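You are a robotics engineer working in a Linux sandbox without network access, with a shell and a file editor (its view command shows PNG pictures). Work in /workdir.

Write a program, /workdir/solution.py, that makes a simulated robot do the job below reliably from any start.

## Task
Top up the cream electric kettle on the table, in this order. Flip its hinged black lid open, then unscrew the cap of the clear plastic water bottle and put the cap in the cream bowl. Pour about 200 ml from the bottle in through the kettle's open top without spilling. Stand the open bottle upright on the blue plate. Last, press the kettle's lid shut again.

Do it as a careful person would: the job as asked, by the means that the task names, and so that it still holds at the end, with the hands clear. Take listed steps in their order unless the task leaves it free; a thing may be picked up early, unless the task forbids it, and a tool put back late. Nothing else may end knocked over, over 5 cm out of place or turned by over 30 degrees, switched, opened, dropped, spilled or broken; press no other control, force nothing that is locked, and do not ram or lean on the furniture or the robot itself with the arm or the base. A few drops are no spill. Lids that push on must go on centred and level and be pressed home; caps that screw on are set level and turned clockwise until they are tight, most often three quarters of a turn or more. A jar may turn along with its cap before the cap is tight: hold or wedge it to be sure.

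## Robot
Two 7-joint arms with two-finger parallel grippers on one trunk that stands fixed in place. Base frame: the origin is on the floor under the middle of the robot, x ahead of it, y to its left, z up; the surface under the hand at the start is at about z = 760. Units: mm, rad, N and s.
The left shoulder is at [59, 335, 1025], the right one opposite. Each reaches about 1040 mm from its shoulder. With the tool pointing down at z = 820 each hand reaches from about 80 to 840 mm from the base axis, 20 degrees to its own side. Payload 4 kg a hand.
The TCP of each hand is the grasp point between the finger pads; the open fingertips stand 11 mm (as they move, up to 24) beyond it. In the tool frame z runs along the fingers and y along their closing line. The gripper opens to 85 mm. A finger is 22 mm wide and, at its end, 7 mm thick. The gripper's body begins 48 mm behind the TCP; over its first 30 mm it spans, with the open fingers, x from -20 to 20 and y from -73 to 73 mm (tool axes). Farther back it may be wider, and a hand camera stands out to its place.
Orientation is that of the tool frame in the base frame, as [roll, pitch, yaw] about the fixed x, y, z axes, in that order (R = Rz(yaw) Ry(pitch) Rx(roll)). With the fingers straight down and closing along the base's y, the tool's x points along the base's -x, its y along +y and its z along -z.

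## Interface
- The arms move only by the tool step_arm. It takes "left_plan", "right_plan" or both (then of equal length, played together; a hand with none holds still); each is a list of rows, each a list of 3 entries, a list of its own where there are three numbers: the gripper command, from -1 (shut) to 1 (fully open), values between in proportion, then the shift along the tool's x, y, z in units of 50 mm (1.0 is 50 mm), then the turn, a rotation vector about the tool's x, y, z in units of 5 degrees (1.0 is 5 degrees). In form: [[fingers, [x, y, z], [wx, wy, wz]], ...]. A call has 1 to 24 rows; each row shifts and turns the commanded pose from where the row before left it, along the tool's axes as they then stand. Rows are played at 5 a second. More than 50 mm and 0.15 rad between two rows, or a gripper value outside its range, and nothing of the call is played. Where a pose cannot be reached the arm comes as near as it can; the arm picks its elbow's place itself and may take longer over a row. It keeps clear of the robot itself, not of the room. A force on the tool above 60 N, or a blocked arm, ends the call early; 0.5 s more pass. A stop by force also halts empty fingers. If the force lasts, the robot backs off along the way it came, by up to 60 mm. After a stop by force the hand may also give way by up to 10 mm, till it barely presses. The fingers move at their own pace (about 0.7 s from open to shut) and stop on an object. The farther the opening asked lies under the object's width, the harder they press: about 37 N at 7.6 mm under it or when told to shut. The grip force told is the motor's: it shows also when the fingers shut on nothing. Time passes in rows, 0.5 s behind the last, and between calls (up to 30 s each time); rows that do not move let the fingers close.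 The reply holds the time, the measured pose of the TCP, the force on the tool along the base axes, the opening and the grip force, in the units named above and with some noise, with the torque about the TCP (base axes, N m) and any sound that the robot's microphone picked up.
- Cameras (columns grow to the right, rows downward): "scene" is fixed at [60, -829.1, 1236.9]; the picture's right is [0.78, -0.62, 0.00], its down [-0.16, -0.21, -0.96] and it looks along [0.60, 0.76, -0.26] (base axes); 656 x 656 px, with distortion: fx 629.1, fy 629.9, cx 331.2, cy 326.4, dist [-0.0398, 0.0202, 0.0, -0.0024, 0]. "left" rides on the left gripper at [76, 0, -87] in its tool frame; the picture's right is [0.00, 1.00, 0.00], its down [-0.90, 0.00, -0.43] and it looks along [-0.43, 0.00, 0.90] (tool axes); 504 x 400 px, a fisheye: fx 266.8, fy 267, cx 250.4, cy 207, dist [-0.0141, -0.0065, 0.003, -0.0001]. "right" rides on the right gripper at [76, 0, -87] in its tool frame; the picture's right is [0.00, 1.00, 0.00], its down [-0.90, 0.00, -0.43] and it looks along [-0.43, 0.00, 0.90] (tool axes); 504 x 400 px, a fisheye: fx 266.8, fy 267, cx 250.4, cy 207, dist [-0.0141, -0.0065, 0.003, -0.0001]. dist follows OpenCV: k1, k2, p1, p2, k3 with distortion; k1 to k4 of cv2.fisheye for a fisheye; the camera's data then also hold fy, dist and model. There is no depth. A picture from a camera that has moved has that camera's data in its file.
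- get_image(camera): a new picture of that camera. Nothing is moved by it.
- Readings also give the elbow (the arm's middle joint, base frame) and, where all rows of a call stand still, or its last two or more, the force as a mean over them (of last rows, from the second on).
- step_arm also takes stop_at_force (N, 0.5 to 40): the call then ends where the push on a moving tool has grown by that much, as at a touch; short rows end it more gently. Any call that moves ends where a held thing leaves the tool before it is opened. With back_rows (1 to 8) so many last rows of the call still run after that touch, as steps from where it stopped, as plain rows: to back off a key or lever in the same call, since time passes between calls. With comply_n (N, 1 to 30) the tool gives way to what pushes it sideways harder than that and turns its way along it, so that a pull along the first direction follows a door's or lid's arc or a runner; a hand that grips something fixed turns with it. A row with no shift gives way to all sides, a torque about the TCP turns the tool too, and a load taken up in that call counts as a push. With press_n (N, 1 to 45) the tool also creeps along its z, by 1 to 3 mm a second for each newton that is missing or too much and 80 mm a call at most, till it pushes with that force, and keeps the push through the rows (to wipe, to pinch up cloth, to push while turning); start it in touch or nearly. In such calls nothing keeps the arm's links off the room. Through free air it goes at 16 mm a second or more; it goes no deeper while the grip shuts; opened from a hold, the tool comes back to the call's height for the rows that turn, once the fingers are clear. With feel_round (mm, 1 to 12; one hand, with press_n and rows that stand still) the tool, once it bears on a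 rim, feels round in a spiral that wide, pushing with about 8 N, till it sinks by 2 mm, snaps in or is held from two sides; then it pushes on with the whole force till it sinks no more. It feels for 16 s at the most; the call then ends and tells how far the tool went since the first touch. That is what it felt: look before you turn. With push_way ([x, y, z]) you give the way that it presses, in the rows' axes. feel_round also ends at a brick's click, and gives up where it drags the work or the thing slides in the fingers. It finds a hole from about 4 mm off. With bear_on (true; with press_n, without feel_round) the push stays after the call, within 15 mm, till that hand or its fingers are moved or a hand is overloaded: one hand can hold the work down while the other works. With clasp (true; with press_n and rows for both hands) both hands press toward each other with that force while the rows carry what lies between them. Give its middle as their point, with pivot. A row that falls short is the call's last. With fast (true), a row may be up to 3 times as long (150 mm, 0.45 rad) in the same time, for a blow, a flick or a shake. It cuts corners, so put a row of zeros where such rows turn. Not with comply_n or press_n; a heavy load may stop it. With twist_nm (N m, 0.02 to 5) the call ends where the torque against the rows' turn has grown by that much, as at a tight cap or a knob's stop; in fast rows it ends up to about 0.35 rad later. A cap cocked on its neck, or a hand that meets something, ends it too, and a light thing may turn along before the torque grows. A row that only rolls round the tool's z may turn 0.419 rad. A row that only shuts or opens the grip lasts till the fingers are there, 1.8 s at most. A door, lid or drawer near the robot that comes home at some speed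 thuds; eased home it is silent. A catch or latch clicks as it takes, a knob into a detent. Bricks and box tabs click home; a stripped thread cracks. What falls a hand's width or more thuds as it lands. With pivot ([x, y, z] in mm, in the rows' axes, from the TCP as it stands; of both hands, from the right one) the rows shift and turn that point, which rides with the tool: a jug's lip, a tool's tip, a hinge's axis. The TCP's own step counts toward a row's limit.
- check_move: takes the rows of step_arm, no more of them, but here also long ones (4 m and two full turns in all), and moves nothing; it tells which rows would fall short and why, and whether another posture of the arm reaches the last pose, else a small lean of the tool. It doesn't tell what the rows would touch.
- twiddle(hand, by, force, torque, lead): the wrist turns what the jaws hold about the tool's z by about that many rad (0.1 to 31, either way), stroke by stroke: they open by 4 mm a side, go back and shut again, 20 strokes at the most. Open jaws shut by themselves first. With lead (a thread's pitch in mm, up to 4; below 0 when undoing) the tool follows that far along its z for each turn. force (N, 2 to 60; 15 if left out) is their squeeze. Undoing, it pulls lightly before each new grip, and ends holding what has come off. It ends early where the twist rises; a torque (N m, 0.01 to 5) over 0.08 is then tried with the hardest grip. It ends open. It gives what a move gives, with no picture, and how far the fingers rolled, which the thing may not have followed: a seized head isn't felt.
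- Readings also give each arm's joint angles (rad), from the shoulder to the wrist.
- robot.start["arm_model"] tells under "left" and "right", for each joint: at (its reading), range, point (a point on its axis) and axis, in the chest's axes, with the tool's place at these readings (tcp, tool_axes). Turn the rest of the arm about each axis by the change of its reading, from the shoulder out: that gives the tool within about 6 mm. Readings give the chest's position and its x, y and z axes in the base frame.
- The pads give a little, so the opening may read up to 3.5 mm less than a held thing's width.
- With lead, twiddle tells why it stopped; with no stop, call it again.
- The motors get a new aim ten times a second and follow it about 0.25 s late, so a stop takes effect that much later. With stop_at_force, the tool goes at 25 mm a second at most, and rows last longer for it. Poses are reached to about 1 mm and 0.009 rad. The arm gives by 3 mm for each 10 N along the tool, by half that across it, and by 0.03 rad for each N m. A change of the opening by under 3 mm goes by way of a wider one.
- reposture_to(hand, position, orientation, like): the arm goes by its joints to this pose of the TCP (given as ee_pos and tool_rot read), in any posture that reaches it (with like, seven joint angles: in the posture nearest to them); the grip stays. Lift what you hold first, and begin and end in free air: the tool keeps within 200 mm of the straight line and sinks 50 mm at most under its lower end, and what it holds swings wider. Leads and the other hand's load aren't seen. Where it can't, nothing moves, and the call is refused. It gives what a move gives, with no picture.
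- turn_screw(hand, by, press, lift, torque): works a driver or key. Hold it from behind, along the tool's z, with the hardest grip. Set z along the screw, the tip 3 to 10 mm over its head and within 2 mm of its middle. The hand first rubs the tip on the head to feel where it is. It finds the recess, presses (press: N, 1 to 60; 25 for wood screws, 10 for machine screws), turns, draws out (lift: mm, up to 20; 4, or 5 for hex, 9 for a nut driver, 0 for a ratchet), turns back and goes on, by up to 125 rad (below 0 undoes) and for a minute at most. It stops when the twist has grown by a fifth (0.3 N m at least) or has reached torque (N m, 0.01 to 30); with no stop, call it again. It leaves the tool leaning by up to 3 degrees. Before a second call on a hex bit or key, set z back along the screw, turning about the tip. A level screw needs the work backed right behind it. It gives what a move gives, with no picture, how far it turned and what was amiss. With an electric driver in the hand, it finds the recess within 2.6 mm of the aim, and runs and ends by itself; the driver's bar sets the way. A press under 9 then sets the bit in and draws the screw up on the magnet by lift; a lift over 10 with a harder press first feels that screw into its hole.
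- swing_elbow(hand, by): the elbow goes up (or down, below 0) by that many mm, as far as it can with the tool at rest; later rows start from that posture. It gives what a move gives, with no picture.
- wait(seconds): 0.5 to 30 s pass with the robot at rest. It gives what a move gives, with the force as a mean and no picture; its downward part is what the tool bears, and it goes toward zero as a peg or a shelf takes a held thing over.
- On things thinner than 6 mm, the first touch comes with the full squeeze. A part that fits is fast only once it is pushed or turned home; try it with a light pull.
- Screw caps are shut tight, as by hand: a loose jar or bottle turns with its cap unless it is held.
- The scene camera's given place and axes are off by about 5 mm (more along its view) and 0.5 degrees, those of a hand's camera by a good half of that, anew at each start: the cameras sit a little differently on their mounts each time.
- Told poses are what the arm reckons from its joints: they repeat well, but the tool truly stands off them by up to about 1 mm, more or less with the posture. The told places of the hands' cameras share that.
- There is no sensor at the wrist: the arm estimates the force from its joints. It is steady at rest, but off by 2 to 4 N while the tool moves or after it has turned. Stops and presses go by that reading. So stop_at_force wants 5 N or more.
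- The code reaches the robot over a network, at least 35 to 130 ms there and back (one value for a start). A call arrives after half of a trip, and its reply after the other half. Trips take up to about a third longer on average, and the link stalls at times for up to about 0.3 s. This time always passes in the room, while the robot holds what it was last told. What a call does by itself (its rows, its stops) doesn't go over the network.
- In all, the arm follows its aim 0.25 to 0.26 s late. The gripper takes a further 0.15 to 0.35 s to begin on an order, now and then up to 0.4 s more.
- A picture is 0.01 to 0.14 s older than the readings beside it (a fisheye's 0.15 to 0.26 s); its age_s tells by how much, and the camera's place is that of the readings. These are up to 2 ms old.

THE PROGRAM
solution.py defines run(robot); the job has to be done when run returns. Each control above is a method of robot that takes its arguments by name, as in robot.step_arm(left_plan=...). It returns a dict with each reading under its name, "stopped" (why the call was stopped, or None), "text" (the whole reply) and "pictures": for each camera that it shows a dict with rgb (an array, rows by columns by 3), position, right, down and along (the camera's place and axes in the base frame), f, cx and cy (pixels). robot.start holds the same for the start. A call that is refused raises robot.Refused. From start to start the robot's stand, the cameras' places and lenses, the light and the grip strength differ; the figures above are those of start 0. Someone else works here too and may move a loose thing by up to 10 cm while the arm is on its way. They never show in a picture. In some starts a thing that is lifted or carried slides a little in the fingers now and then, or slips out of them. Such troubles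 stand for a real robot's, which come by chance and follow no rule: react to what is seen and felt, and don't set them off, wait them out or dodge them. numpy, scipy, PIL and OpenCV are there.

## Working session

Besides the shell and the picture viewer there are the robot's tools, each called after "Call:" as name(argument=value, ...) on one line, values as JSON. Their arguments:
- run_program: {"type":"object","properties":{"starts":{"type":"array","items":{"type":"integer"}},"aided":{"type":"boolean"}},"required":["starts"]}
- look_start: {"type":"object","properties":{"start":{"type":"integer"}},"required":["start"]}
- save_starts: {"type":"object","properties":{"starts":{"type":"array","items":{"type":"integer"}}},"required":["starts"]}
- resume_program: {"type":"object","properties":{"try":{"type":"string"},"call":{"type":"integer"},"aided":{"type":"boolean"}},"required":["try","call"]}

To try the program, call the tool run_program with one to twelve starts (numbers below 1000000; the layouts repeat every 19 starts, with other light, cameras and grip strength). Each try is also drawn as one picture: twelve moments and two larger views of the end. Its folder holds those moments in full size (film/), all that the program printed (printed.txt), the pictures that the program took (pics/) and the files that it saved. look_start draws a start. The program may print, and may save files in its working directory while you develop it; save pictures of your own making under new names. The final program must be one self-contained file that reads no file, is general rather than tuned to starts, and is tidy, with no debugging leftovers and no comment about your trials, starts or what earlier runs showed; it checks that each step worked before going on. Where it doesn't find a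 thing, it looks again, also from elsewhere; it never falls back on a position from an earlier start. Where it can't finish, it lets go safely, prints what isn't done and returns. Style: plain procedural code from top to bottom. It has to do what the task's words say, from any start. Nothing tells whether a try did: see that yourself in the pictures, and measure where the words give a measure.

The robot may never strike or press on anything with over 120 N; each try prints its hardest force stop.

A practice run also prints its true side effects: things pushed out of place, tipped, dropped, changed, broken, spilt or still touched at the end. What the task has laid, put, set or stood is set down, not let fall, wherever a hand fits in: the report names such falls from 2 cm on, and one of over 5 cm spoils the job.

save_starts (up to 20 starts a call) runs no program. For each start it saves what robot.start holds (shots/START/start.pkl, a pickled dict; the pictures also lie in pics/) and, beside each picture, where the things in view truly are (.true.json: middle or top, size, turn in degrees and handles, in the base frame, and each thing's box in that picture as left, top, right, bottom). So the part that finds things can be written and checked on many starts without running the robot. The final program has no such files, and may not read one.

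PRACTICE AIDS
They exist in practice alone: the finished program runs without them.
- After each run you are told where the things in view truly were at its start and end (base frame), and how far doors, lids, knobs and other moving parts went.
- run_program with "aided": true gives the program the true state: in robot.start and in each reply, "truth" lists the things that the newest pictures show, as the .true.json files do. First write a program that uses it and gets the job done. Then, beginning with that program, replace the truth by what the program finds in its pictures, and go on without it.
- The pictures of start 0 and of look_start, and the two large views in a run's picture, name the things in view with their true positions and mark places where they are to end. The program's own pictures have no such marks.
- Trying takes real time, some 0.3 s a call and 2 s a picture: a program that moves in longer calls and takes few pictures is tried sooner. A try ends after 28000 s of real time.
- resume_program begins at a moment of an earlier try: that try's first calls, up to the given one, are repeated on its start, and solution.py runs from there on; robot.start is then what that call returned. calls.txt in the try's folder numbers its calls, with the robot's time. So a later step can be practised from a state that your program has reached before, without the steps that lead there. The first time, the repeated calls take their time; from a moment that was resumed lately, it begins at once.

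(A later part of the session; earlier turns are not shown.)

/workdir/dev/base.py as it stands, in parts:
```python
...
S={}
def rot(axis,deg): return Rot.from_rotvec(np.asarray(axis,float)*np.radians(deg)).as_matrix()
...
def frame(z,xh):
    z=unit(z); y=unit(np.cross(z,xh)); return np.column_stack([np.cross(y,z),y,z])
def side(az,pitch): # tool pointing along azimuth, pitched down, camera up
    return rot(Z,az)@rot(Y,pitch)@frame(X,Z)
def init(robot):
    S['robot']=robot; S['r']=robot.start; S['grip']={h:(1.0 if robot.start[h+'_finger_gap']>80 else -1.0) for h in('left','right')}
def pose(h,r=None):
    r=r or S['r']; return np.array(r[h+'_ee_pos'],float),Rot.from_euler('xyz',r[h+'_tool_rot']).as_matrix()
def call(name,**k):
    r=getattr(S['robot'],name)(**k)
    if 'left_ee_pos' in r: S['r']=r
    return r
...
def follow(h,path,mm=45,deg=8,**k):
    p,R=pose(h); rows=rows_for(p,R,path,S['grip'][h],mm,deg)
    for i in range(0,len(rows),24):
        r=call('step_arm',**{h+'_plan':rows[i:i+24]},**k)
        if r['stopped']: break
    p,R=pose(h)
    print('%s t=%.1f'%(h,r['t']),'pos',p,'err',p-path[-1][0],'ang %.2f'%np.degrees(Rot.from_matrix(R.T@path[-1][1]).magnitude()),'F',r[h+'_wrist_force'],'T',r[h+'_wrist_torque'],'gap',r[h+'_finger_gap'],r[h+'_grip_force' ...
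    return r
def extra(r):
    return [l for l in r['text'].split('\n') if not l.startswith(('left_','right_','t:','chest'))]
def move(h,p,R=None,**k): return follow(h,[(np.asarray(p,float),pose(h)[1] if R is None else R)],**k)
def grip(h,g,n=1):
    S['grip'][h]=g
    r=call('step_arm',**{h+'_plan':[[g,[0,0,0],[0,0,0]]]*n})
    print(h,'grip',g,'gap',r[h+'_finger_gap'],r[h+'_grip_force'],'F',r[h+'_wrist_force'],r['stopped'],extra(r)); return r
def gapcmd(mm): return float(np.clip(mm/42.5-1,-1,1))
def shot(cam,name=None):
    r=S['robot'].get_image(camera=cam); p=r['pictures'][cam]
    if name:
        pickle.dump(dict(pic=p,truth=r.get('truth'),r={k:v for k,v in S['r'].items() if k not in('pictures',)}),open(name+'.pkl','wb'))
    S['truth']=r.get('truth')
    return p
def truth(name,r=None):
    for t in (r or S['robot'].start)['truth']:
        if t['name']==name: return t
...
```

Call:
run_program(starts=[0], aided=true)

```text
start 0: the program ran to its end; ended at 40 s after 40 calls; force stops 0; side effects: none; picture: runs/003_start0/film.png
truly, at the start (base frame, mm): electric kettle lid middle [619.0, 134.0, 959.0], turned to -0.0 degrees (shut 0.0, open 82.0); water bottle middle [590.0, -120.0, 866.0], turned 90.0 degrees; electric kettle middle [620.0, 162.0, 858.0], turned 90.0 degrees; side plate middle [710.0, -330.0, 770.0], turned 90.0 degrees; lid middle [590.0, -120.0, 970.0], turned 90.0 degrees; cereal bowl middle [490.0, -300.0, 794.0], turned 90.0 degrees
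truly, at the end (base frame, mm): electric kettle lid middle [619.0, 184.0, 1016.0], turned to 82.0 degrees (shut 0.0, open 82.0); water bottle middle [590.0, -120.0, 866.0], turned 90.0 degrees; electric kettle middle [620.0, 162.0, 858.0], turned 90.0 degrees; side plate middle [710.0, -330.0, 770.0], turned 90.0 degrees; lid middle [590.0, -120.0, 970.0], turned 90.0 degrees; mug middle [690.0, 413.0, 807.0], turned 90.0 degrees; electric kettle switch middle [717.0, 186.0, 782.0], turned to 0.0 degrees (shut 0.0, open 14.0); cereal bowl middle [490.0, -300.0, 794.0], turned 90.0 degrees
truly, parts that move: electric kettle lid turns from 0 (shut) to 82 (open) degrees: -0 at the start, -0 to 82 on the way, 82 at the end; electric kettle switch turns from 0 (shut) to 14 (open) degrees: -0 at the start, -0 to -0 on the way, 0 at the end
 0.3   -0.401 -0.323] ang 0.07 F [4.0, 0.9, -6.4] T [-0.28, -0.13, -0.33] gap 23.7 30.2 q [-0.108, 0.845, 0.337, 1.274, -1.304, 1.784, -0.92] None ["left joints allow a turn about the tool's z of: [4.014, -2.094]"]
left t=29.5 pos [ 620.   209.  1040.3] err [ 0.    -0.442 -0.448] ang 0.20 F [2.9, 0.6, -7.1] T [-0.33, -0.31, -0.56] gap 23.7 30.0 q [-0.188, 0.892, 0.239, 1.276, -1.319, 1.803, -0.885] None ["left joints allow a turn about the tool's z of: [4.014, -2.094]"]
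left t=30.5 pos [ 620.1  215.8 1039.2] err [ 0.1    0.699 -0.132] ang 0.25 F [2.2, -1.7, -11.7] T [-0.24, -0.53, -0.27] gap 23.7 30.1 q [-0.257, 0.93, 0.141, 1.271, -1.311, 1.805, -0.867] None ["left joints allow a turn about the tool's z of: [4.014, -2.094]"]
80 [80.2, 0.0]
left grip 0.05882352941176472 gap 45.6 0.1 F [1.3, -0.7, -1.9] None ["left joints allow a turn about the tool's z of: [4.014, -2.094]"]
left t=34.1 pos [ 619.9  274.8 1051.1] err [-0.408  0.136  1.248] ang 0.11 F [2.1, -0.8, -3.0] T [-0.23, -0.06, -0.32] gap 45.6 0.0 q [-0.415, 0.958, 0.009, 1.152, -1.196, 1.836, -0.942] None ["left joints allow a turn about the tool's z of: [4.189, -2.094]"]
[{'name': 'electric kettle lid', 'centre': [619.0, 184.0, 1016.0], 'handles': [[620.0, 205.0, 1036.0]], 'moves': 'turns', 'axis': [-1.0, 0.0, 0.0], 'pivot': [620.0, 192.0, 959.0], 'now': 82.0, 'shut_open': [0.0, 82.0]}, {'name': 'water bottle', 'centre': [590.0, -120.0, 866.0], 'size': [64.0, 64.0, 213.0], 'yaw': 90.0, 'tilt': 0, 'foot_top_z': [760.0, 973.0]}, {'name': 'electric kettle', 'centre': [620.0, 162.0, 858.0], 'size': [219.0, 156.0, 196.0], 'yaw': 90.0, 'tilt': 0, 'foot_top_z': [760.0, 956.0], 'handles': [[620.0, 256.0, 873.0]]}, {'name': 'side plate', 'centre': [710.0, -330.0, 770.0], 'size': [200.0, 197.0, 20.0], 'yaw': 90.0, 'tilt': 0, 'foot_top_z': [760.0, 780.0]}, {'name': 'lid', 'centre': [590.0, -120.0, 970.0], 'size': [32.0, 32.0, 13.0], 'yaw': 90.0, 'tilt': 0, 'foot_top_z': [963.0, 976.0]}, {'name': 'mug', 'centre': [690.0, 413.0, 807.0], 'size': [116.0, 78.0, 95.0], 'yaw': 90.0, 'tilt': 0, 'foot_top_z': [760.0, 855.0], 'handles': [[690.0, 467.0, 815.0]]}, {'name': 'electric kettle switch', 'centre': [717.0, 186.0, 782.0], 'handles': [[721.0, 189.0, 786.0]], 'moves': 'turns', 'axis': [-0.5, 0.87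, 0.0], 'pivot': [683.0, 167.0, 782.0], 'now': 0.0, 'shut_open': [0.0, 14.0]}, {'name': 'cereal bowl', 'centre': [490.0, -300.0, 794.0], 'size': [150.0, 148.0, 68.0], 'yaw': 90.0, 'tilt': 0, 'foot_top_z': [760.0, 828.0]}]
```

```bash
cd /workdir; cut -c1-230 runs/003_start0/printed.txt | sed 's/\["left joints.*//;s/\["right joints.*//' | head -40; cat > dev/mont.py <<'EOF'
import sys,cv2,numpy as np,pickle,glob,os
def load(f):
    if f.endswith('.pkl'): return pickle.load(open(f,'rb'))['pic']['rgb'][:,:,::-1].copy()
    return cv2.imread(f)
def mont(ims,cols,out='/workdir/pics/z.png',scale=1):
    ims=[cv2.resize(i,None,fx=scale,fy=scale,interpolation=cv2.INTER_CUBIC) if scale!=1 else i for i in ims]
    h=max(i.shape[0] for i in ims);w=max(i.shape[1] for i in ims)
    rows=(len(ims)+cols-1)//cols
    M=np.zeros((rows*h,cols*w,3),np.uint8)
    for k,i in enumerate(ims): M[k//cols*h:k//cols*h+i.shape[0],k%cols*w:k%cols*w+i.shape[1]]=i
    cv2.imwrite(out,M)
if __name__=='__main__':
    cols=int(sys.argv[1]);scale=float(sys.argv[2]);ims=[]
    for f in sys.argv[3:]:
        i=load(f);cv2.putText(i,os.path.basename(f)[:-4],(5,15),0,0.5,(0,255,255),1);ims.append(i)
    mont(ims,cols,scale=scale)
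EOF
cd runs/003_start0; python3 ../../dev/mont.py 3 1.3 r_over.pkl l_over.pkl l_k110.pkl l_k50.pkl l_k14.pkl l_kg.pkl l_open.pkl l_open2.pkl
```

```text
right t=1.6 pos [ 521.  -250.7 1129.9] err [ 1.  -0.7 -0.1] ang 0.26 F [-1.4, -1.0, 0.3] T [0.09, -0.08, 0.04] gap 85.2 0.1 q [0.22, 0.375, 0.087, 1.122, -0.033, 1.648, 3.002] None 
left t=5.5 pos [ 559.7  197.9 1166.4] err [-0.3 -2.1  0.4] ang 0.32 F [1.3, 1.9, -0.4] T [-0.12, 0.09, 0.04] gap 85.2 0.0 q [0.658, 0.644, 1.1, 0.768, -0.613, 1.967, -3.061] None 
left t=8.8 pos [ 620.8  118.6 1092.4] err [0.8 1.6 0.4] ang 0.52 F [-0.3, 0.7, -1.5] T [-0.42, -0.26, 0.02] gap 85.2 0.0 q [0.552, 0.801, 0.724, 0.581, -0.529, 1.859, -1.737] None 
left grip 0.05882352941176472 gap 45.2 0.1 F [0.0, 0.4, -1.7] None 
left t=11.3 pos [ 619.4  117.2 1032.3] err [-0.6  0.2  0.3] ang 0.12 F [1.1, 0.3, -0.9] T [-0.24, 0.0, -0.14] gap 45.2 0.1 q [0.641, 0.799, 0.773, 0.824, -0.525, 1.669, -1.67] None 
left t=12.8 pos [620.9 117.  994.8] err [ 0.9  0.  -1.2] ang 0.25 F [0.1, 0.2, -0.8] T [-0.11, -0.11, 0.0] gap 45.2 0.0 q [0.661, 0.815, 0.764, 0.925, -0.525, 1.566, -1.648] None 
left grip -0.6705882352941177 gap 23.7 30.2 F [-2.6, 0.2, -0.5] None 
left t=15.7 pos [620.1 118.1 997.3] err [ 0.1   -0.127 -0.999] ang 0.05 F [-1.7, 0.4, -2.4] T [-0.11, -0.06, -0.19] gap 23.7 30.1 q [0.649, 0.799, 0.754, 0.946, -0.543, 1.553, -1.63] None 
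left t=16.5 pos [ 620.1  119.7 1000.4] err [ 0.1    0.057 -0.449] ang 0.13 F [-2.8, -1.0, -3.0] T [-0.06, -0.21, -0.29] gap 23.7 29.8 q [0.628, 0.784, 0.742, 0.965, -0.564, 1.545, -1.609] None 
left t=17.3 pos [ 620.1  121.4 1003.4] err [0.1   0.252 0.051] ang 0.17 F [-3.2, 0.7, -3.3] T [-0.22, -0.3, -0.11] gap 23.7 30.1 q [0.609, 0.77, 0.73, 0.979, -0.585, 1.538, -1.59] None 
left t=18.1 pos [ 620.1  123.1 1006.5] err [0.1   0.361 0.705] ang 0.19 F [-2.0, -0.1, -2.2] T [-0.14, -0.13, -0.08] gap 23.7 30.6 q [0.59, 0.757, 0.717, 0.995, -0.606, 1.532, -1.571] None 
left t=19.0 pos [ 620.1  124.7 1008.4] err [0.1   0.286 0.217] ang 0.26 F [-2.5, 1.7, -2.9] T [-0.06, -0.01, -0.12] gap 23.7 30.0 q [0.572, 0.747, 0.707, 1.007, -0.623, 1.529, -1.555] None 
10 [10.3, 0.0]
left t=20.1 pos [ 620.4  128.9 1013.8] err [ 0.4   -0.058 -0.087] ang 0.17 F [-1.3, 3.2, -3.0] T [-0.25, -0.14, -0.24] gap 23.7 29.5 q [0.515, 0.721, 0.672, 1.049, -0.684, 1.515, -1.496] None 
left t=21.1 pos [ 620.1  133.5 1018.4] err [ 0.1   -0.481 -0.772] ang 0.30 F [1.2, 2.1, -3.8] T [-0.37, -0.25, -0.44] gap 23.7 30.4 q [0.464, 0.702, 0.641, 1.086, -0.74, 1.508, -1.442] None 
left t=22.7 pos [ 620.   145.2 1028.5] err [ 0.    -0.111  0.167] ang 0.43 F [0.6, 2.0, -5.9] T [-0.62, 0.0, -0.32] gap 23.7 30.3 q [0.339, 0.679, 0.576, 1.15, -0.866, 1.522, -1.333] None 
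left t=24.1 pos [ 620.3  157.8 1035.4] err [ 0.3   -0.26   0.013] ang 0.37 F [1.1, 1.1, -4.2] T [-0.04, -0.37, -0.24] gap 23.7 29.9 q [0.215, 0.689, 0.511, 1.19, -0.983, 1.564, -1.216] None 
40 [40.2, 0.0]
left t=25.6 pos [ 619.8  172.2 1040. ] err [-0.2   0.36 -0.12] ang 0.23 F [3.0, 2.1, -3.8] T [-0.05, -0.21, -0.32] gap 23.7 30.2 q [0.099, 0.721, 0.469, 1.239, -1.119, 1.63, -1.094] None 
left t=27.0 pos [ 619.9  186.2 1042.1] err [-0.1   -0.033 -0.289] ang 0.09 F [2.1, -0.3, -6.7] T [-0.15, -0.22, -0.33] gap 23.7 30.5 q [-0.01, 0.773, 0.403, 1.264, -1.218, 1.703, -1.0] None 
left t=28.4 pos [ 620.3  200.4 1041.8] err [ 0.3   -0.401 -0.323] ang 0.07 F [4.0, 0.9, -6.4] T [-0.28, -0.13, -0.33] gap 23.7 30.2 q [-0.108, 0.845, 0.337, 1.274, -1.304, 1.784, -0.92] None 
left t=29.5 pos [ 620.   209.  1040.3] err [ 0.    -0.442 -0.448] ang 0.20 F [2.9, 0.6, -7.1] T [-0.33, -0.31, -0.56] gap 23.7 30.0 q [-0.188, 0.892, 0.239, 1.276, -1.319, 1.803, -0.885] None 
left t=30.5 pos [ 620.1  215.8 1039.2] err [ 0.1    0.699 -0.132] ang 0.25 F [2.2, -1.7, -11.7] T [-0.24, -0.53, -0.27] gap 23.7 30.1 q [-0.257, 0.93, 0.141, 1.271, -1.311, 1.805, -0.867] None 
80 [80.2, 0.0]
left grip 0.05882352941176472 gap 45.6 0.1 F [1.3, -0.7, -1.9] None 
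left t=34.1 pos [ 619.9  274.8 1051.1] err [-0.408  0.136  1.248] ang 0.11 F [2.1, -0.8, -3.0] T [-0.23, -0.06, -0.32] gap 45.6 0.0 q [-0.415, 0.958, 0.009, 1.152, -1.196, 1.836, -0.942] None 
[{'name': 'electric kettle lid', 'centre': [619.0, 184.0, 1016.0], 'handles': [[620.0, 205.0, 1036.0]], 'moves': 'turns', 'axis': [-1.0, 0.0, 0.0], 'pivot': [620.0, 192.0, 959.0], 'now': 82.0, 'shut_open': [0.0, 82.0]}, {'name': '
```

View /workdir/pics/z.png

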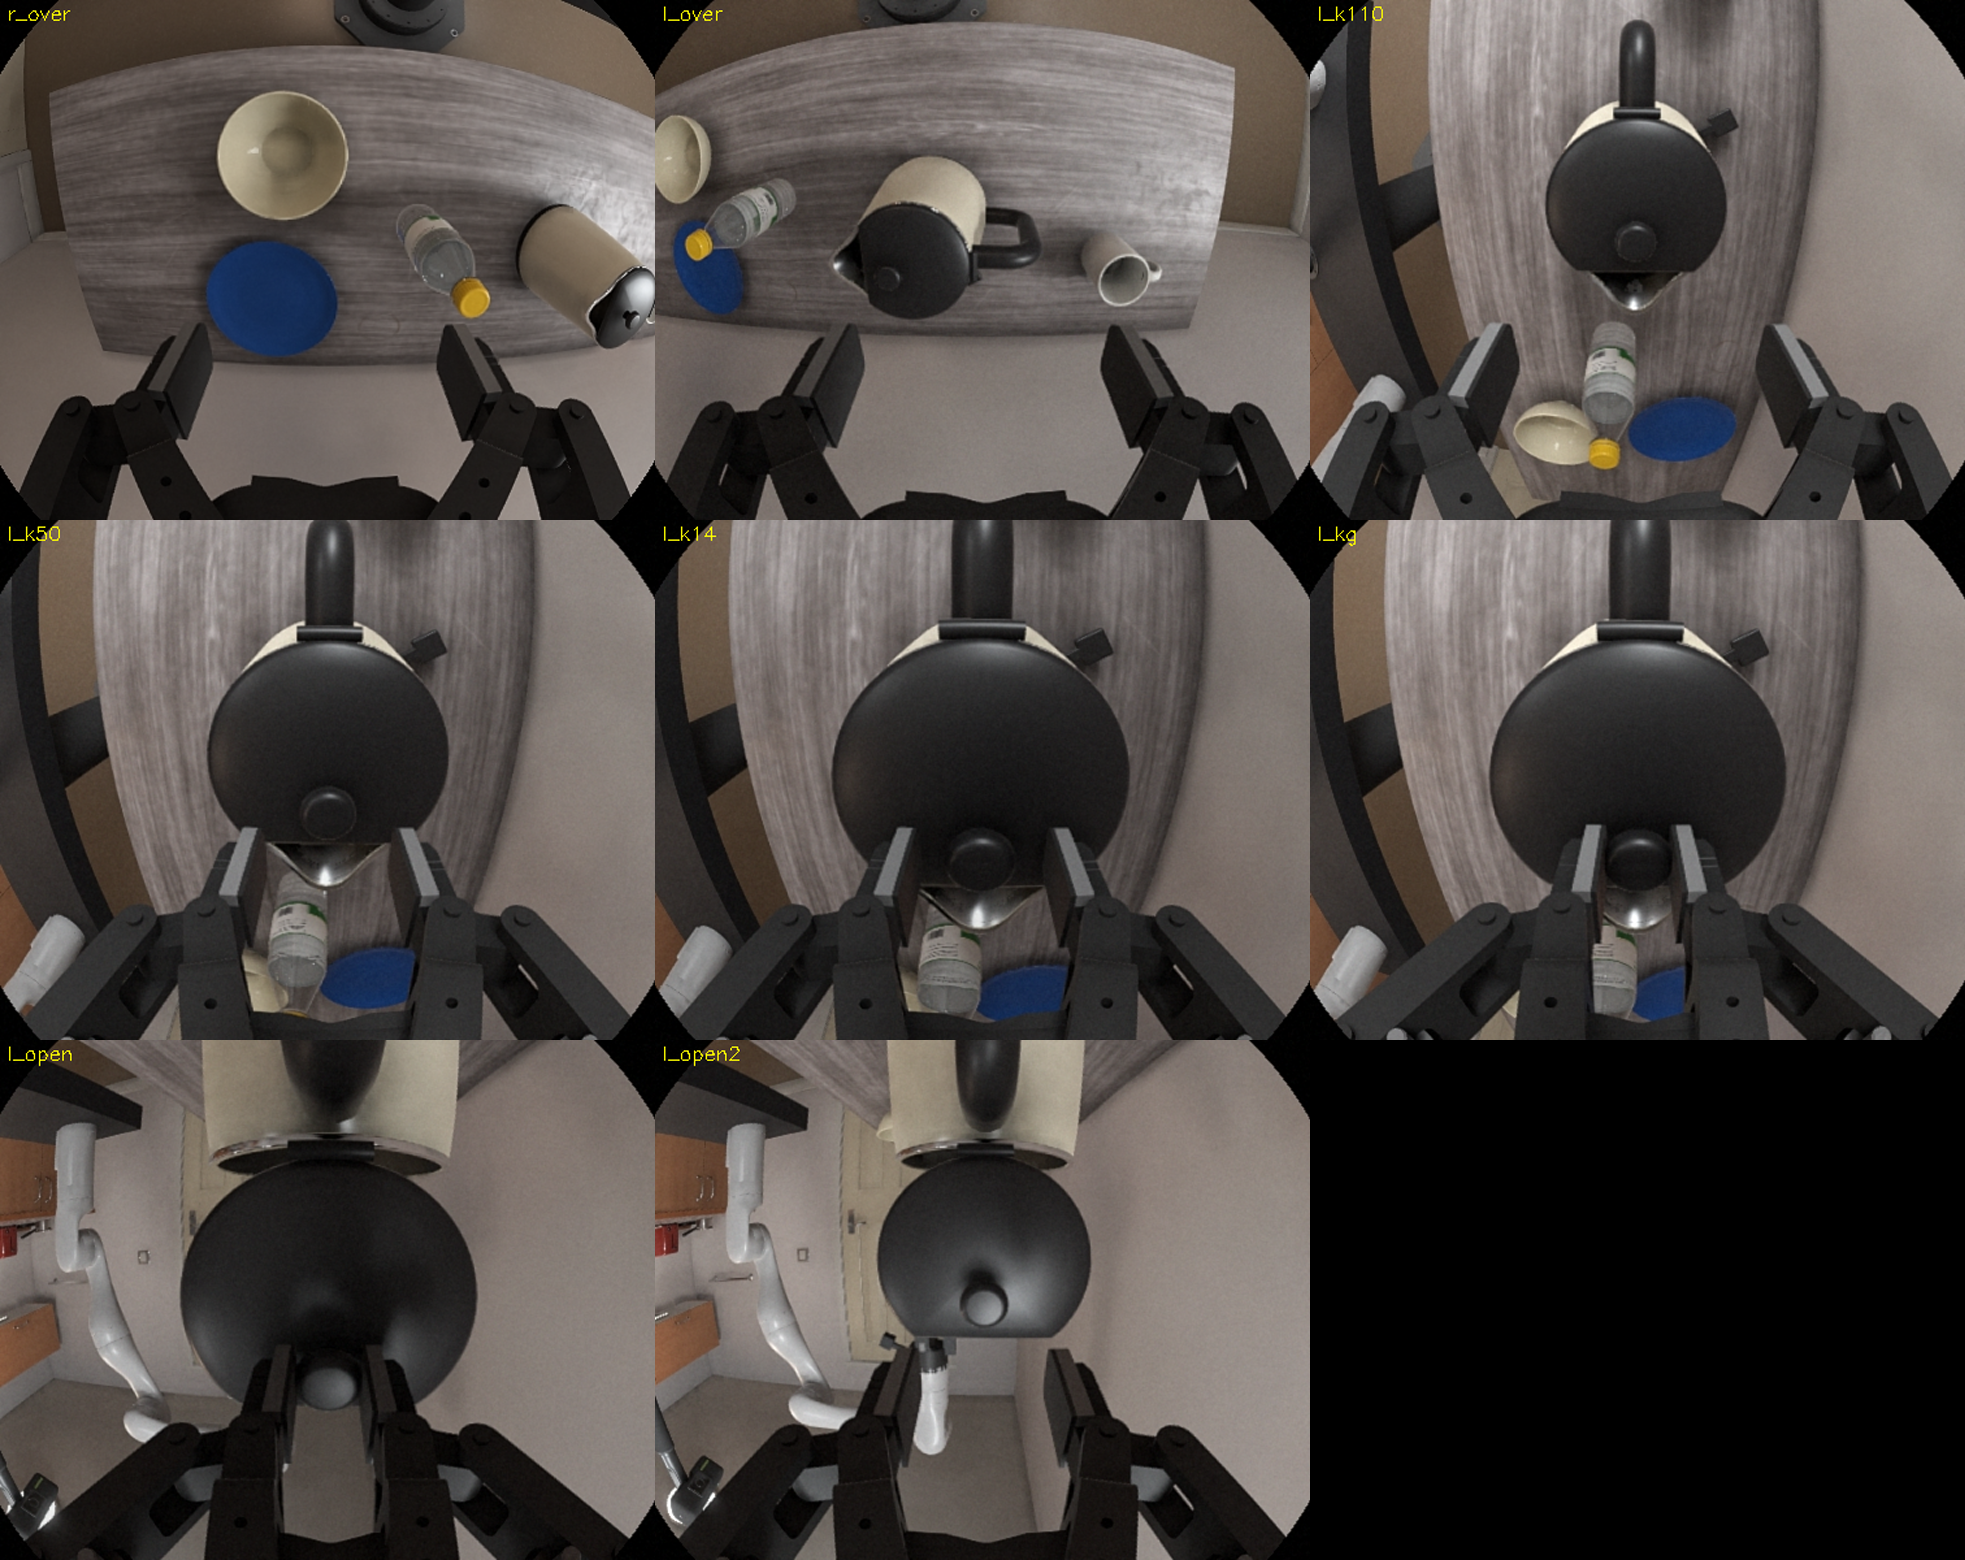

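```bash
cd /workdir/runs/003_start0; ls pics | grep scene.png; python3 - <<'EOF'
import sys; sys.path.insert(0,'/workdir/dev')
from mont import *
fs=sorted(glob.glob('pics/*scene.png'))
mont([load(f)[130:460,60:400] for f in fs[1:]],3,scale=1.8)
EOF
```

```text
000_scene.png
015_scene.png
018_scene.png
024_scene.png
030_scene.png
037_scene.png
042_scene.png
045_scene.png
```

View /workdir/pics/z.png

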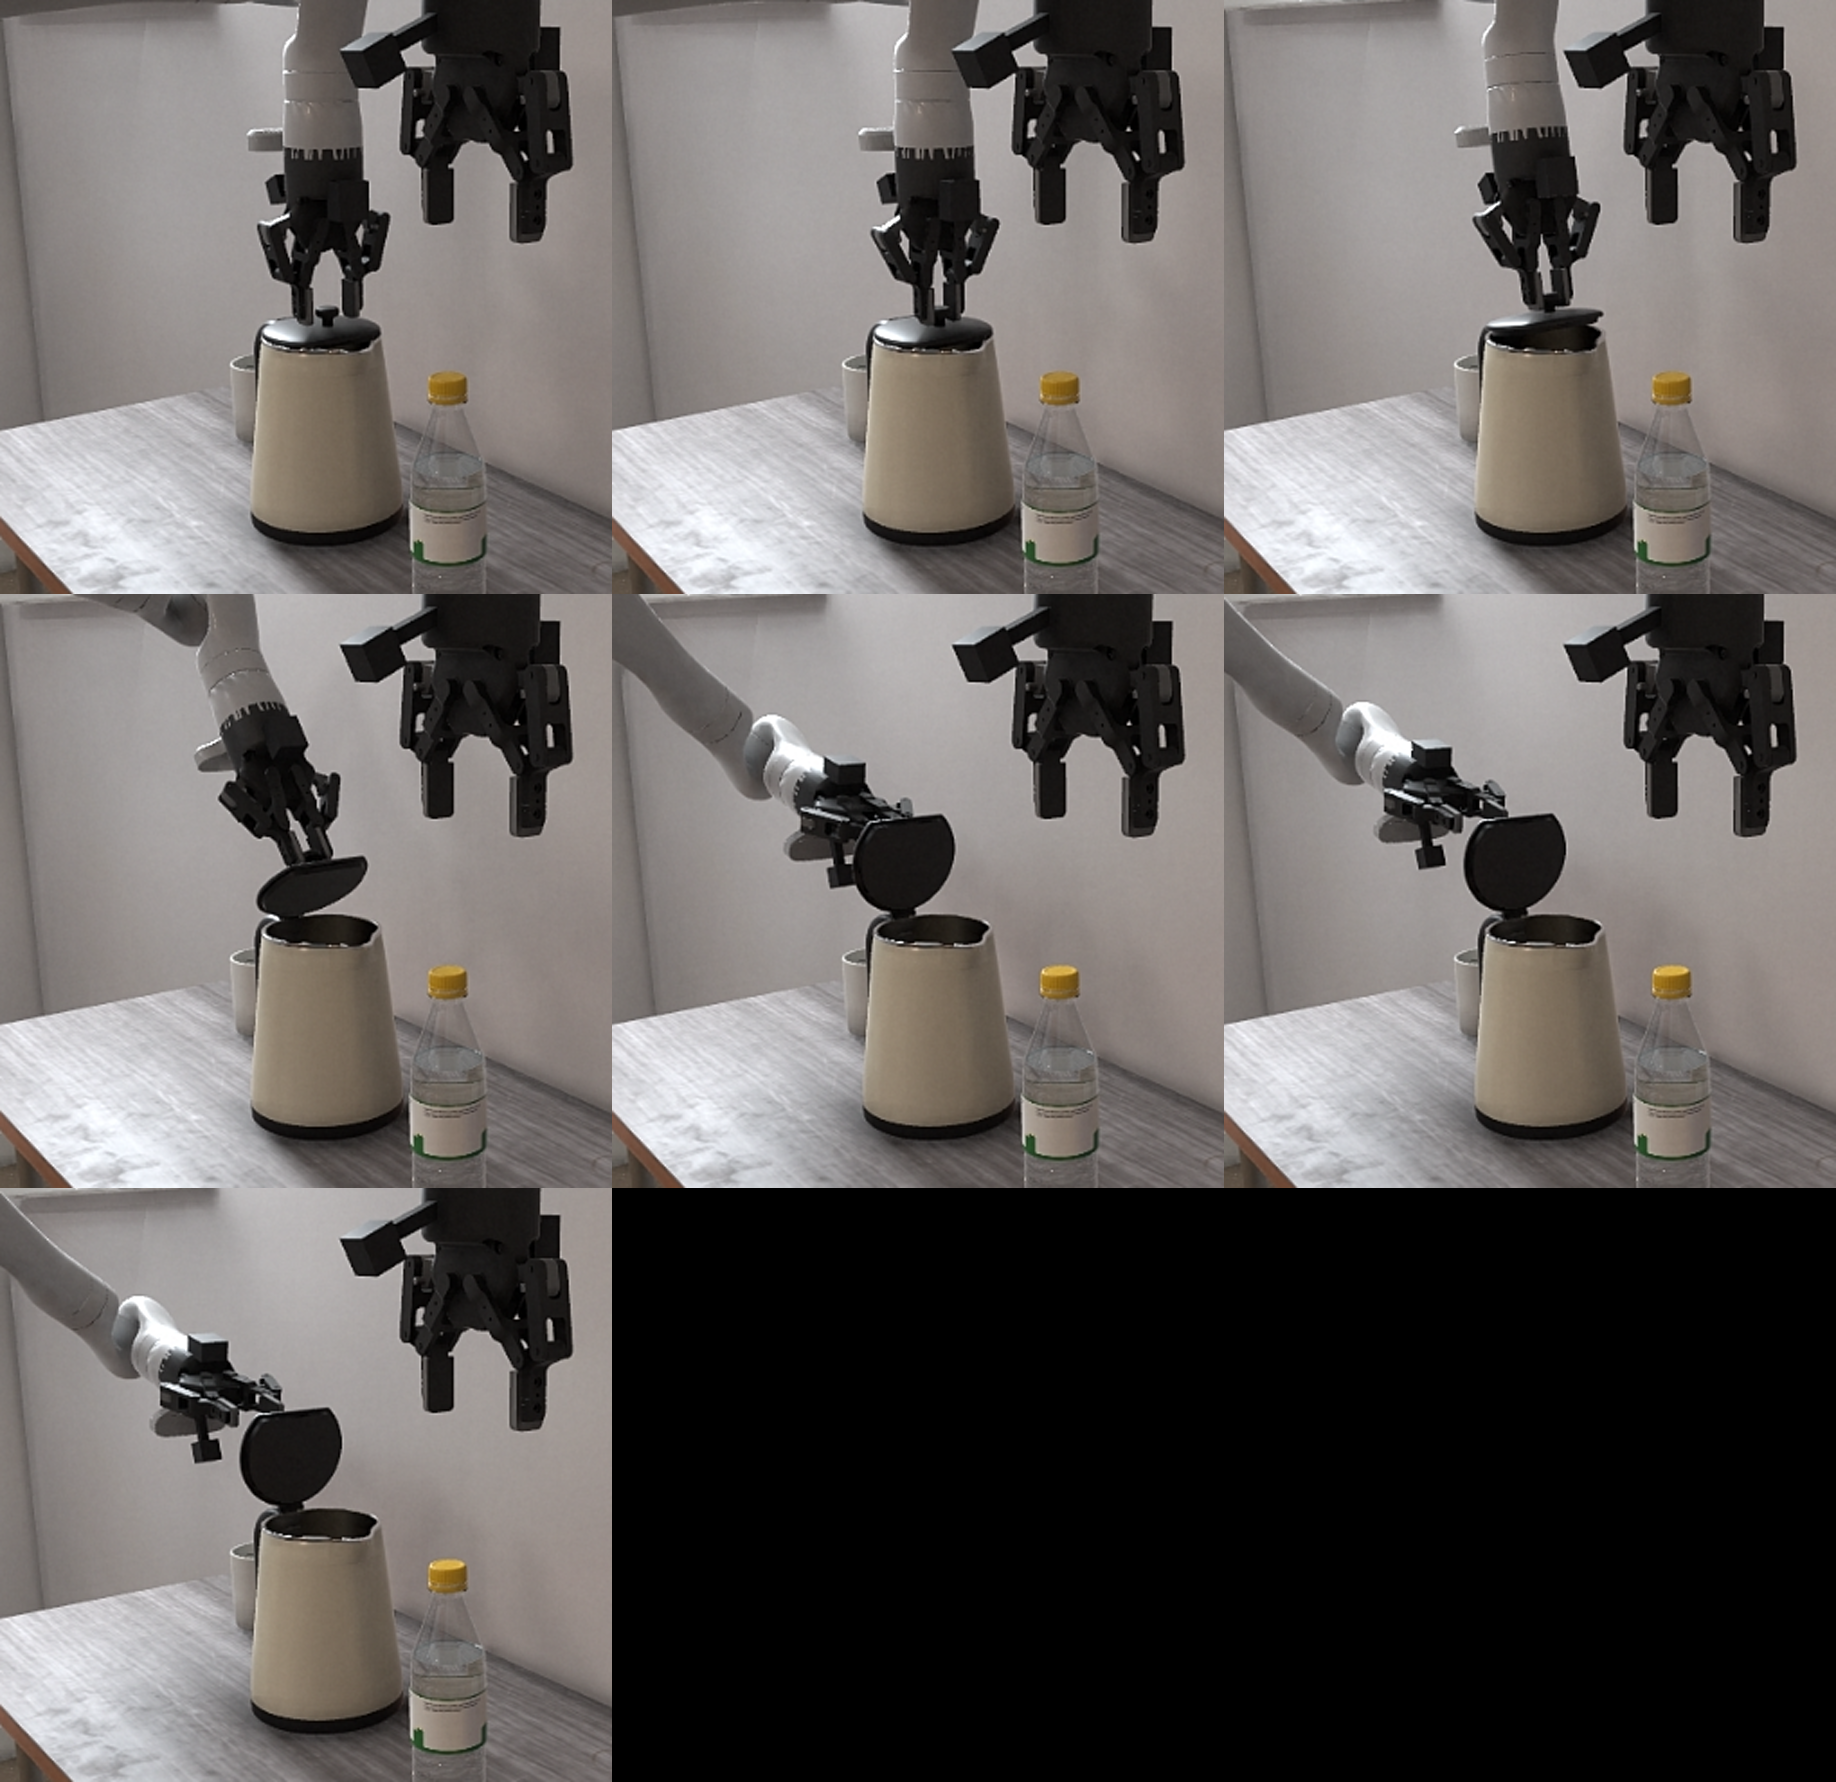

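```bash
cd /workdir; sed -i "s/if not l.startswith(('left_','right_','t:','chest'))/if not l.startswith(('left_','right_','t:','chest','left joints','right joints'))/" dev/base.py; cat > solution.py <<'EOF'
import sys; sys.path.insert(0,'/workdir/dev')
from base import *
def run(robot):
    init(robot)
    B=np.array(truth('water bottle')['centre']); 
    p,R=pose('left')
    follow('left',[([560,260,1150],frame(-Z,Y)),([430,120,1120],frame(-Z,[1,-0.6,0]))])
    az=-30
    G=side(az,0); g=np.array([B[0],B[1],862.])
    follow('left',[(g-G[:,2]*130+[0,0,100],side(az,30))]); shot('left','l_b0')
    follow('left',[(g-G[:,2]*110,G)]); shot('left','l_b1'); shot('scene','s_b1')
    move('left',g,mm=20); shot('left','l_b2')
    grip('left',-1,2); shot('left','l_b3')
    C=np.array([B[0],B[1],976.])
    for k,yaw in enumerate([-150,-90,-30,30]):
        D=frame(-Z,rot(Z,yaw)@X)
        move('right',C+[0,0,60],D); shot('right','r_c%d'%k)
    grip('right',gapcmd(45))
    move('right',C+[0,0,30],frame(-Z,-Y))
    move('right',C+[0,0,9],mm=10); shot('right','r_c5'); shot('left','l_c5'); shot('scene','s_c5')
    r=call('twiddle',hand='right',by=-12,force=25,lead=-3,torque=2.0); print(r['text'])
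    shot('right','r_c6'); shot('left','l_c6'); shot('scene','s_c6'); print(S['truth'])
EOF
```

```text
(no output)
```

Call:
resume_program(try="003_start0", call=40, aided=true)

```text
start 0: the program ran to its end; ended at 69 s after 29 calls; force stops 0; side effects: spare water tipped; picture: runs/004_start0/film.png
truly, at the start (base frame, mm): electric kettle lid middle [619.0, 134.0, 959.0], turned to -0.0 degrees (shut 0.0, open 82.0); water bottle middle [590.0, -120.0, 866.0], turned 90.0 degrees; electric kettle middle [620.0, 162.0, 858.0], turned 90.0 degrees; side plate middle [710.0, -330.0, 770.0], turned 90.0 degrees; lid middle [590.0, -120.0, 970.0], turned 90.0 degrees; cereal bowl middle [490.0, -300.0, 794.0], turned 90.0 degrees
truly, at the end (base frame, mm): electric kettle lid middle [619.0, 184.0, 1016.0], turned to 82.0 degrees (shut 0.0, open 82.0); water bottle middle [751.0, -87.0, 792.0], turned -125.0 degrees; electric kettle middle [620.0, 162.0, 858.0], turned 90.0 degrees; side plate middle [709.0, -332.0, 770.0], turned 89.0 degrees; cereal bowl middle [490.0, -300.0, 794.0], turned 90.0 degrees; lid middle [836.0, -146.0, 792.0], turned -125.0 degrees
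truly, parts that move: electric kettle lid turns from 0 (shut) to 82 (open) degrees: -0 at the start, -0 to 82 on the way, 82 at the end
t 6, 7 at its end (1 is at the shoulder); short by 1.0 mm and 0.122 rad)']
right grip 0.05882352941176472 gap 45.2 0.1 F [1.9, 2.1, -1.7] None []
right t=64.5 pos [ 586.5 -119.  1034.5] err [-3.5  1.  28.5] ang 35.49 F [1.8, 2.1, -1.7] T [-0.38, 0.14, 0.3] gap 45.2 0.1 q [-0.04, 1.175, -1.897, 0.97, 1.405, 2.042, 3.058] None ['right hand out of reach, approached as far as the arm can: row 1 (row 1: joint 6, 7 at its end (1 is at the shoulder); short by 5.0 mm and 0.122 rad)']
right t=66.0 pos [ 589.2 -120.3  984.7] err [-0.8 -0.3 -0.3] ang 0.52 F [0.7, 1.9, -0.9] T [-0.44, 0.03, 0.29] gap 45.2 0.0 q [-0.099, 1.182, -1.737, 1.084, 1.297, 1.881, 3.04] None []
t: 69.0
left_ee_pos: [590.2, -120.0, 861.5]
left_tool_rot: [0.921, -1.562, 1.7]
left_wrist_force: [-2.4, 1.6, -3.0]
left_mean force: [-2.36, 1.64, -3.03]
left_wrist_torque: [-0.54, -0.6, -0.15]
left_finger_gap: 0.0
left_grip_force: 27.7
left_joint angles: [1.426, 1.431, 0.817, 1.948, -0.541, -1.203, -0.756]
left_elbow: [128.2, -82.1, 1078.9]
right_ee_pos: [589.2, -120.2, 985.0]
right_tool_rot: [-3.137, 0.009, -2.182]
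right_wrist_force: [0.7, 1.5, -0.8]
right_mean force: [0.71, 1.67, -0.94]
right_wrist_torque: [-0.43, 0.02, 0.28]
right_finger_gap: 0.0
right_grip_force: 29.6
right_joint angles: [-0.099, 1.182, -1.738, 1.084, 1.297, 1.881, 3.04]
right_elbow: [444.0, -381.1, 1189.9]
chest position: [-0.0, -0.0, 1024.7]
chest axes: [[1.0, 0.0, 0.0], [0.0, 1.0, 0.0], [0.0, 0.0, 1.0]]
fingers rolled: 0.0
strokes: 0
stopped: the jaws are shut, and hold nothing
[{'name': 'electric kettle lid', 'centre': [619.0, 184.0, 1016.0], 'handles': [[620.0, 205.0, 1036.0]], 'moves': 'turns', 'axis': [-1.0, 0.0, 0.0], 'pivot': [620.0, 192.0, 959.0], 'now': 82.0, 'shut_open': [0.0, 82.0]}, {'name': 'water bottle', 'centre': [751.0, -87.0, 792.0], 'size': [64.0, 64.0, 213.0], 'yaw': -125.0, 'tilt': 90, 'foot_top_z': [756.0, 828.0]}, {'name': 'electric kettle', 'centre': [620.0, 162.0, 858.0], 'size': [219.0, 156.0, 196.0], 'yaw': 90.0, 'tilt': 0, 'foot_top_z': [760.0, 956.0], 'handles': [[620.0, 256.0, 873.0]]}, {'name': 'side plate', 'centre': [709.0, -332.0, 770.0], 'size': [200.0, 197.0, 20.0], 'yaw': 89.0, 'tilt': 0, 'foot_top_z': [760.0, 780.0]}, {'name': 'cereal bowl', 'centre': [490.0, -300.0, 794.0], 'size': [150.0, 148.0, 68.0], 'yaw': 90.0, 'tilt': 0, 'foot_top_z': [760.0, 828.0]}, {'name': 'lid', 'centre': [836.0, -146.0, 792.0], 'size': [32.0, 32.0, 13.0], 'yaw': -125.0, 'tilt': 90, 'foot_top_z': [774.0, 810.0]}]
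```

```bash
cd /workdir/runs/004_start0; cut -c1-330 printed.txt | head -14;  python3 ../../dev/mont.py 3 1 l_b0.pkl l_b1.pkl s_b1.pkl l_b2.pkl l_b3.pkl s_c5.pkl
```

```text
left t=46.4 pos [ 430.   120.6 1121.2] err [0.  0.6 1.2] ang 0.34 F [0.0, -0.2, -0.9] T [0.02, -0.12, 0.03] gap 0.0 27.4 q [0.431, 0.272, -0.108, 1.299, 0.023, 1.574, 0.007] None []
left t=50.6 pos [477.2 -55.4 961.3] err [-0.217 -0.4   -0.7  ] ang 0.46 F [-1.1, 0.9, -1.0] T [-0.37, -0.54, -0.17] gap 0.0 27.5 q [1.604, 0.593, 0.932, 2.29, 0.086, -0.529, -0.585] None []
left t=52.3 pos [494.5 -65.5 862.3] err [-0.237 -0.5    0.3  ] ang 0.68 F [-2.7, 1.4, 0.1] T [-0.21, -0.37, -0.02] gap 0.0 27.3 q [1.567, 1.459, 0.73, 2.253, -0.67, -1.405, -0.864] None []
left t=54.4 pos [ 590.2 -120.4  861.4] err [ 0.2 -0.4 -0.6] ang 0.12 F [-2.1, 2.5, -0.9] T [-0.29, -0.31, -0.04] gap 0.0 27.4 q [1.426, 1.431, 0.817, 1.946, -0.543, -1.203, -0.754] None ['heard: thud']
left grip -1 gap 0.0 27.5 F [-2.5, 2.3, -2.0] None []
right t=57.7 pos [ 589.2 -120.3 1037.4] err [-0.8 -0.3  1.4] ang 0.24 F [1.0, 1.3, 0.9] T [-0.34, 0.1, 0.05] gap 85.2 0.2 q [0.113, 0.721, -0.62, 0.946, 0.389, 1.573, 3.065] None []
right t=60.5 pos [ 588.8 -119.1 1035.5] err [-1.2  0.9 -0.5] ang 36.51 F [0.4, 1.3, -0.5] T [-0.38, -0.08, 0.25] gap 85.2 0.0 q [-0.028, 1.171, -1.89, 0.944, 1.41, 2.051, 3.056] None ['right hand out of reach, approached as far as the arm can: row 4 (row 4: joint 6, 7 at its end (1 is at the shoulder); short by 1.0 mm and 0.105 
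right t=61.4 pos [ 587.9 -118.7 1035.5] err [-2.1  1.3 -0.5] ang 95.99 F [1.1, 1.4, -1.5] T [-0.33, 0.02, 0.28] gap 85.2 0.1 q [-0.028, 1.171, -1.89, 0.948, 1.41, 2.051, 3.061] None ['right hand out of reach, approached as far as the arm can: row 1 (row 1: joint 6, 7 at its end (1 is at the shoulder); short by 1.0 mm and 0.122 r
right t=62.2 pos [ 586.6 -119.  1034.6] err [-3.4  1.  -1.4] ang 155.48 F [1.8, 1.8, -1.9] T [-0.36, 0.18, 0.29] gap 85.2 0.0 q [-0.04, 1.175, -1.897, 0.97, 1.405, 2.042, 3.058] None ['right hand out of reach, approached as far as the arm can: row 1 (row 1: joint 6, 7 at its end (1 is at the shoulder); short by 1.0 mm and 0.122 
right grip 0.05882352941176472 gap 45.2 0.1 F [1.9, 2.1, -1.7] None []
right t=64.5 pos [ 586.5 -119.  1034.5] err [-3.5  1.  28.5] ang 35.49 F [1.8, 2.1, -1.7] T [-0.38, 0.14, 0.3] gap 45.2 0.1 q [-0.04, 1.175, -1.897, 0.97, 1.405, 2.042, 3.058] None ['right hand out of reach, approached as far as the arm can: row 1 (row 1: joint 6, 7 at its end (1 is at the shoulder); short by 5.0 mm and 0.122 ra
right t=66.0 pos [ 589.2 -120.3  984.7] err [-0.8 -0.3 -0.3] ang 0.52 F [0.7, 1.9, -0.9] T [-0.44, 0.03, 0.29] gap 45.2 0.0 q [-0.099, 1.182, -1.737, 1.084, 1.297, 1.881, 3.04] None []
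t: 69.0
left_ee_pos: [590.2, -120.0, 861.5]
```

View /workdir/pics/z.png

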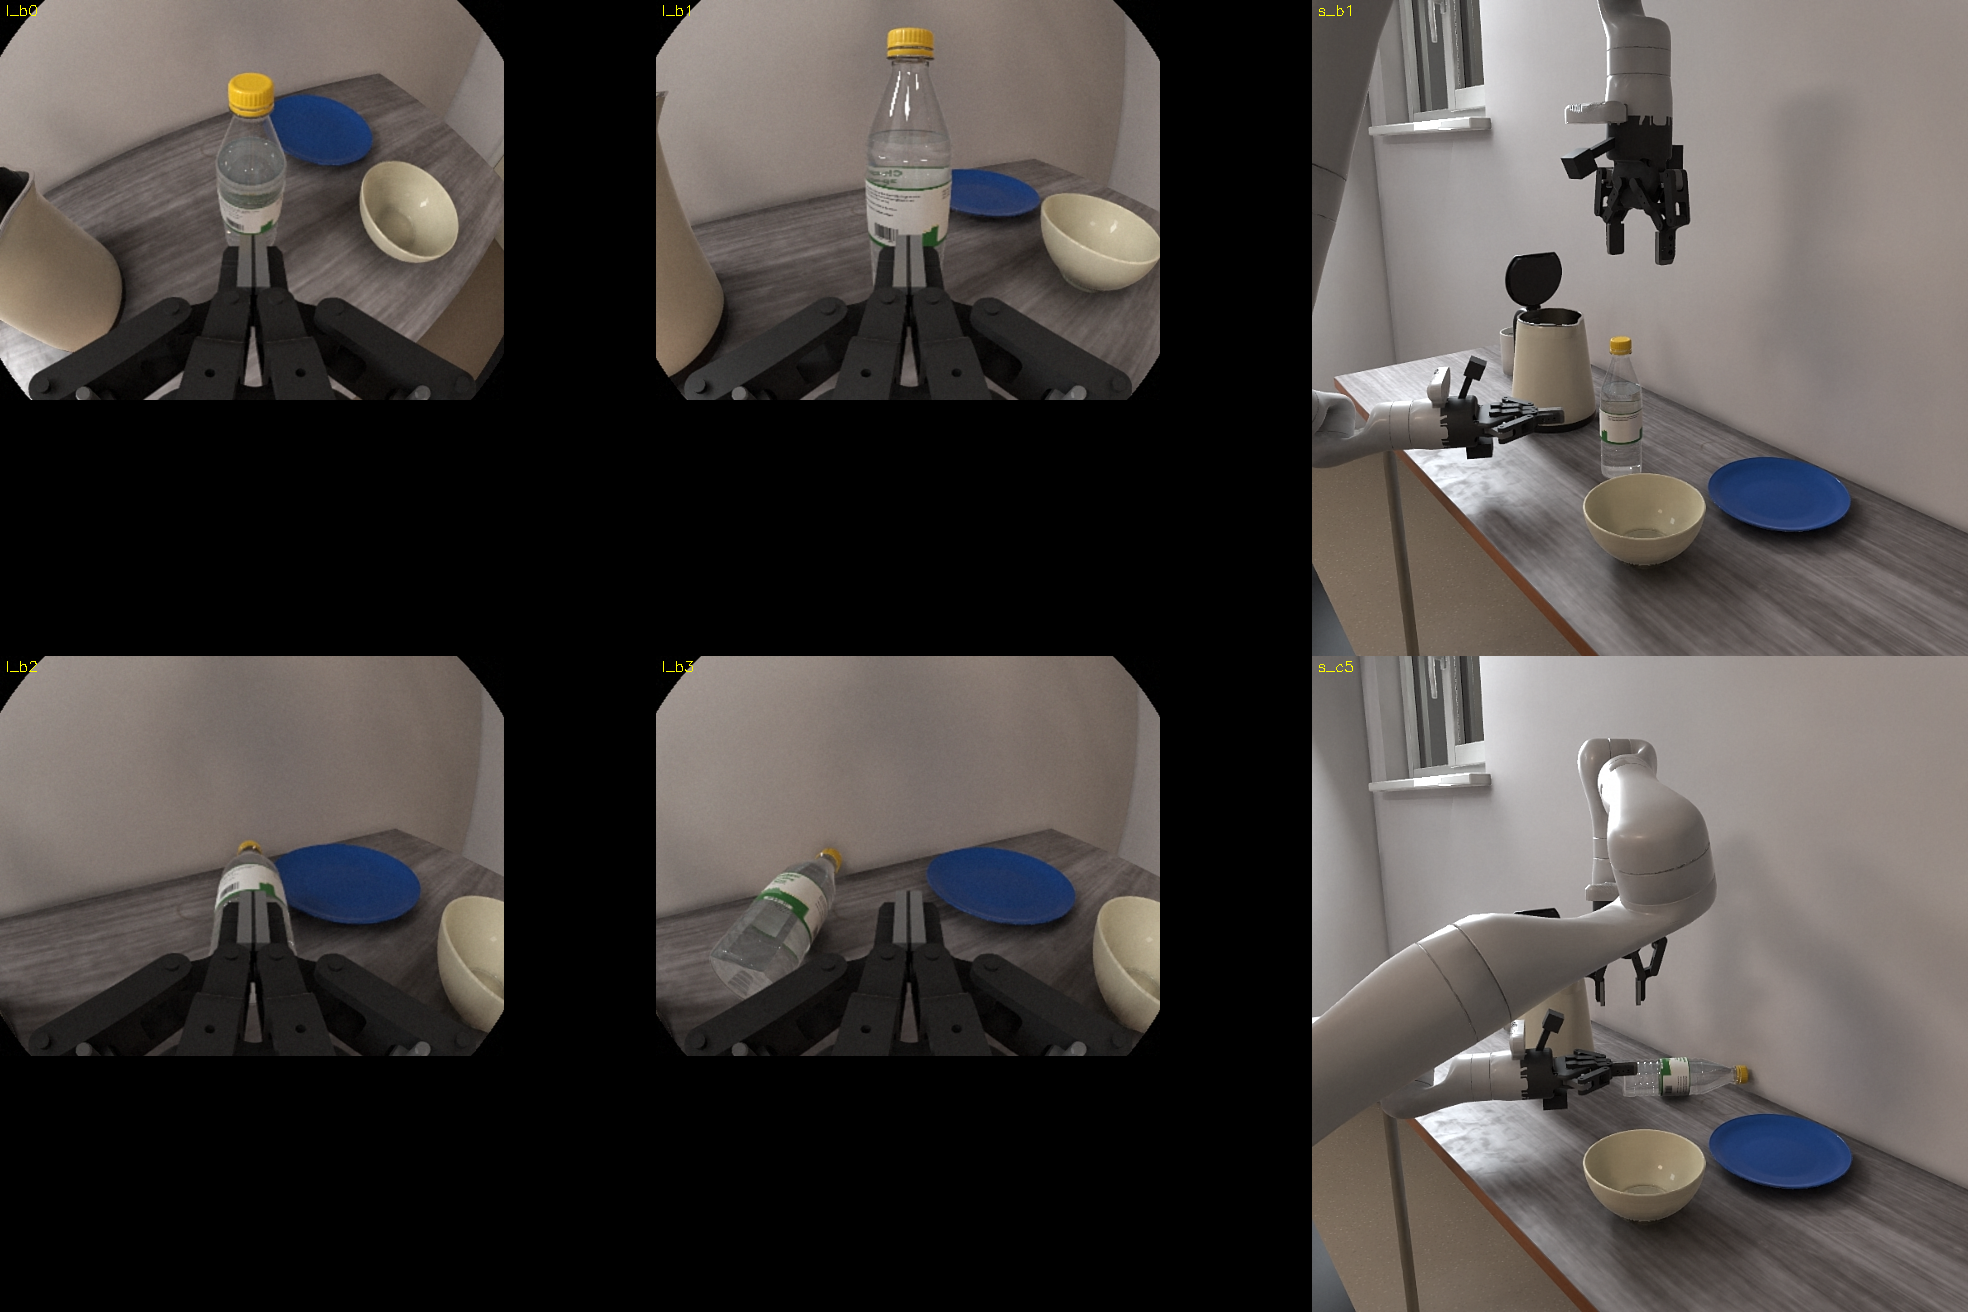

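```bash
cd /workdir; python3 - <<'EOF'
s=open('dev/base.py').read()
s=s.replace("(1.0 if robot.start[h+'_finger_gap']>80 else -1.0)","(-1.0 if robot.start[h+'_grip_force']>5 else gapcmd(robot.start[h+'_finger_gap']))")
s=s.replace("def shot(cam,name=None):\n","def shot(cam,name=None,w=True):\n    if w and cam!='scene': call('wait',seconds=0.5)\n")
open('dev/base.py','w').write(s)
s=open('solution.py').read()
s=s.replace("    az=-30\n","    az=-30; grip('left',1)\n").replace("[-150,-90,-30,30]","[180,90,0,-90]")
open('solution.py','w').write(s)
EOF
```

```text
(no output)
```

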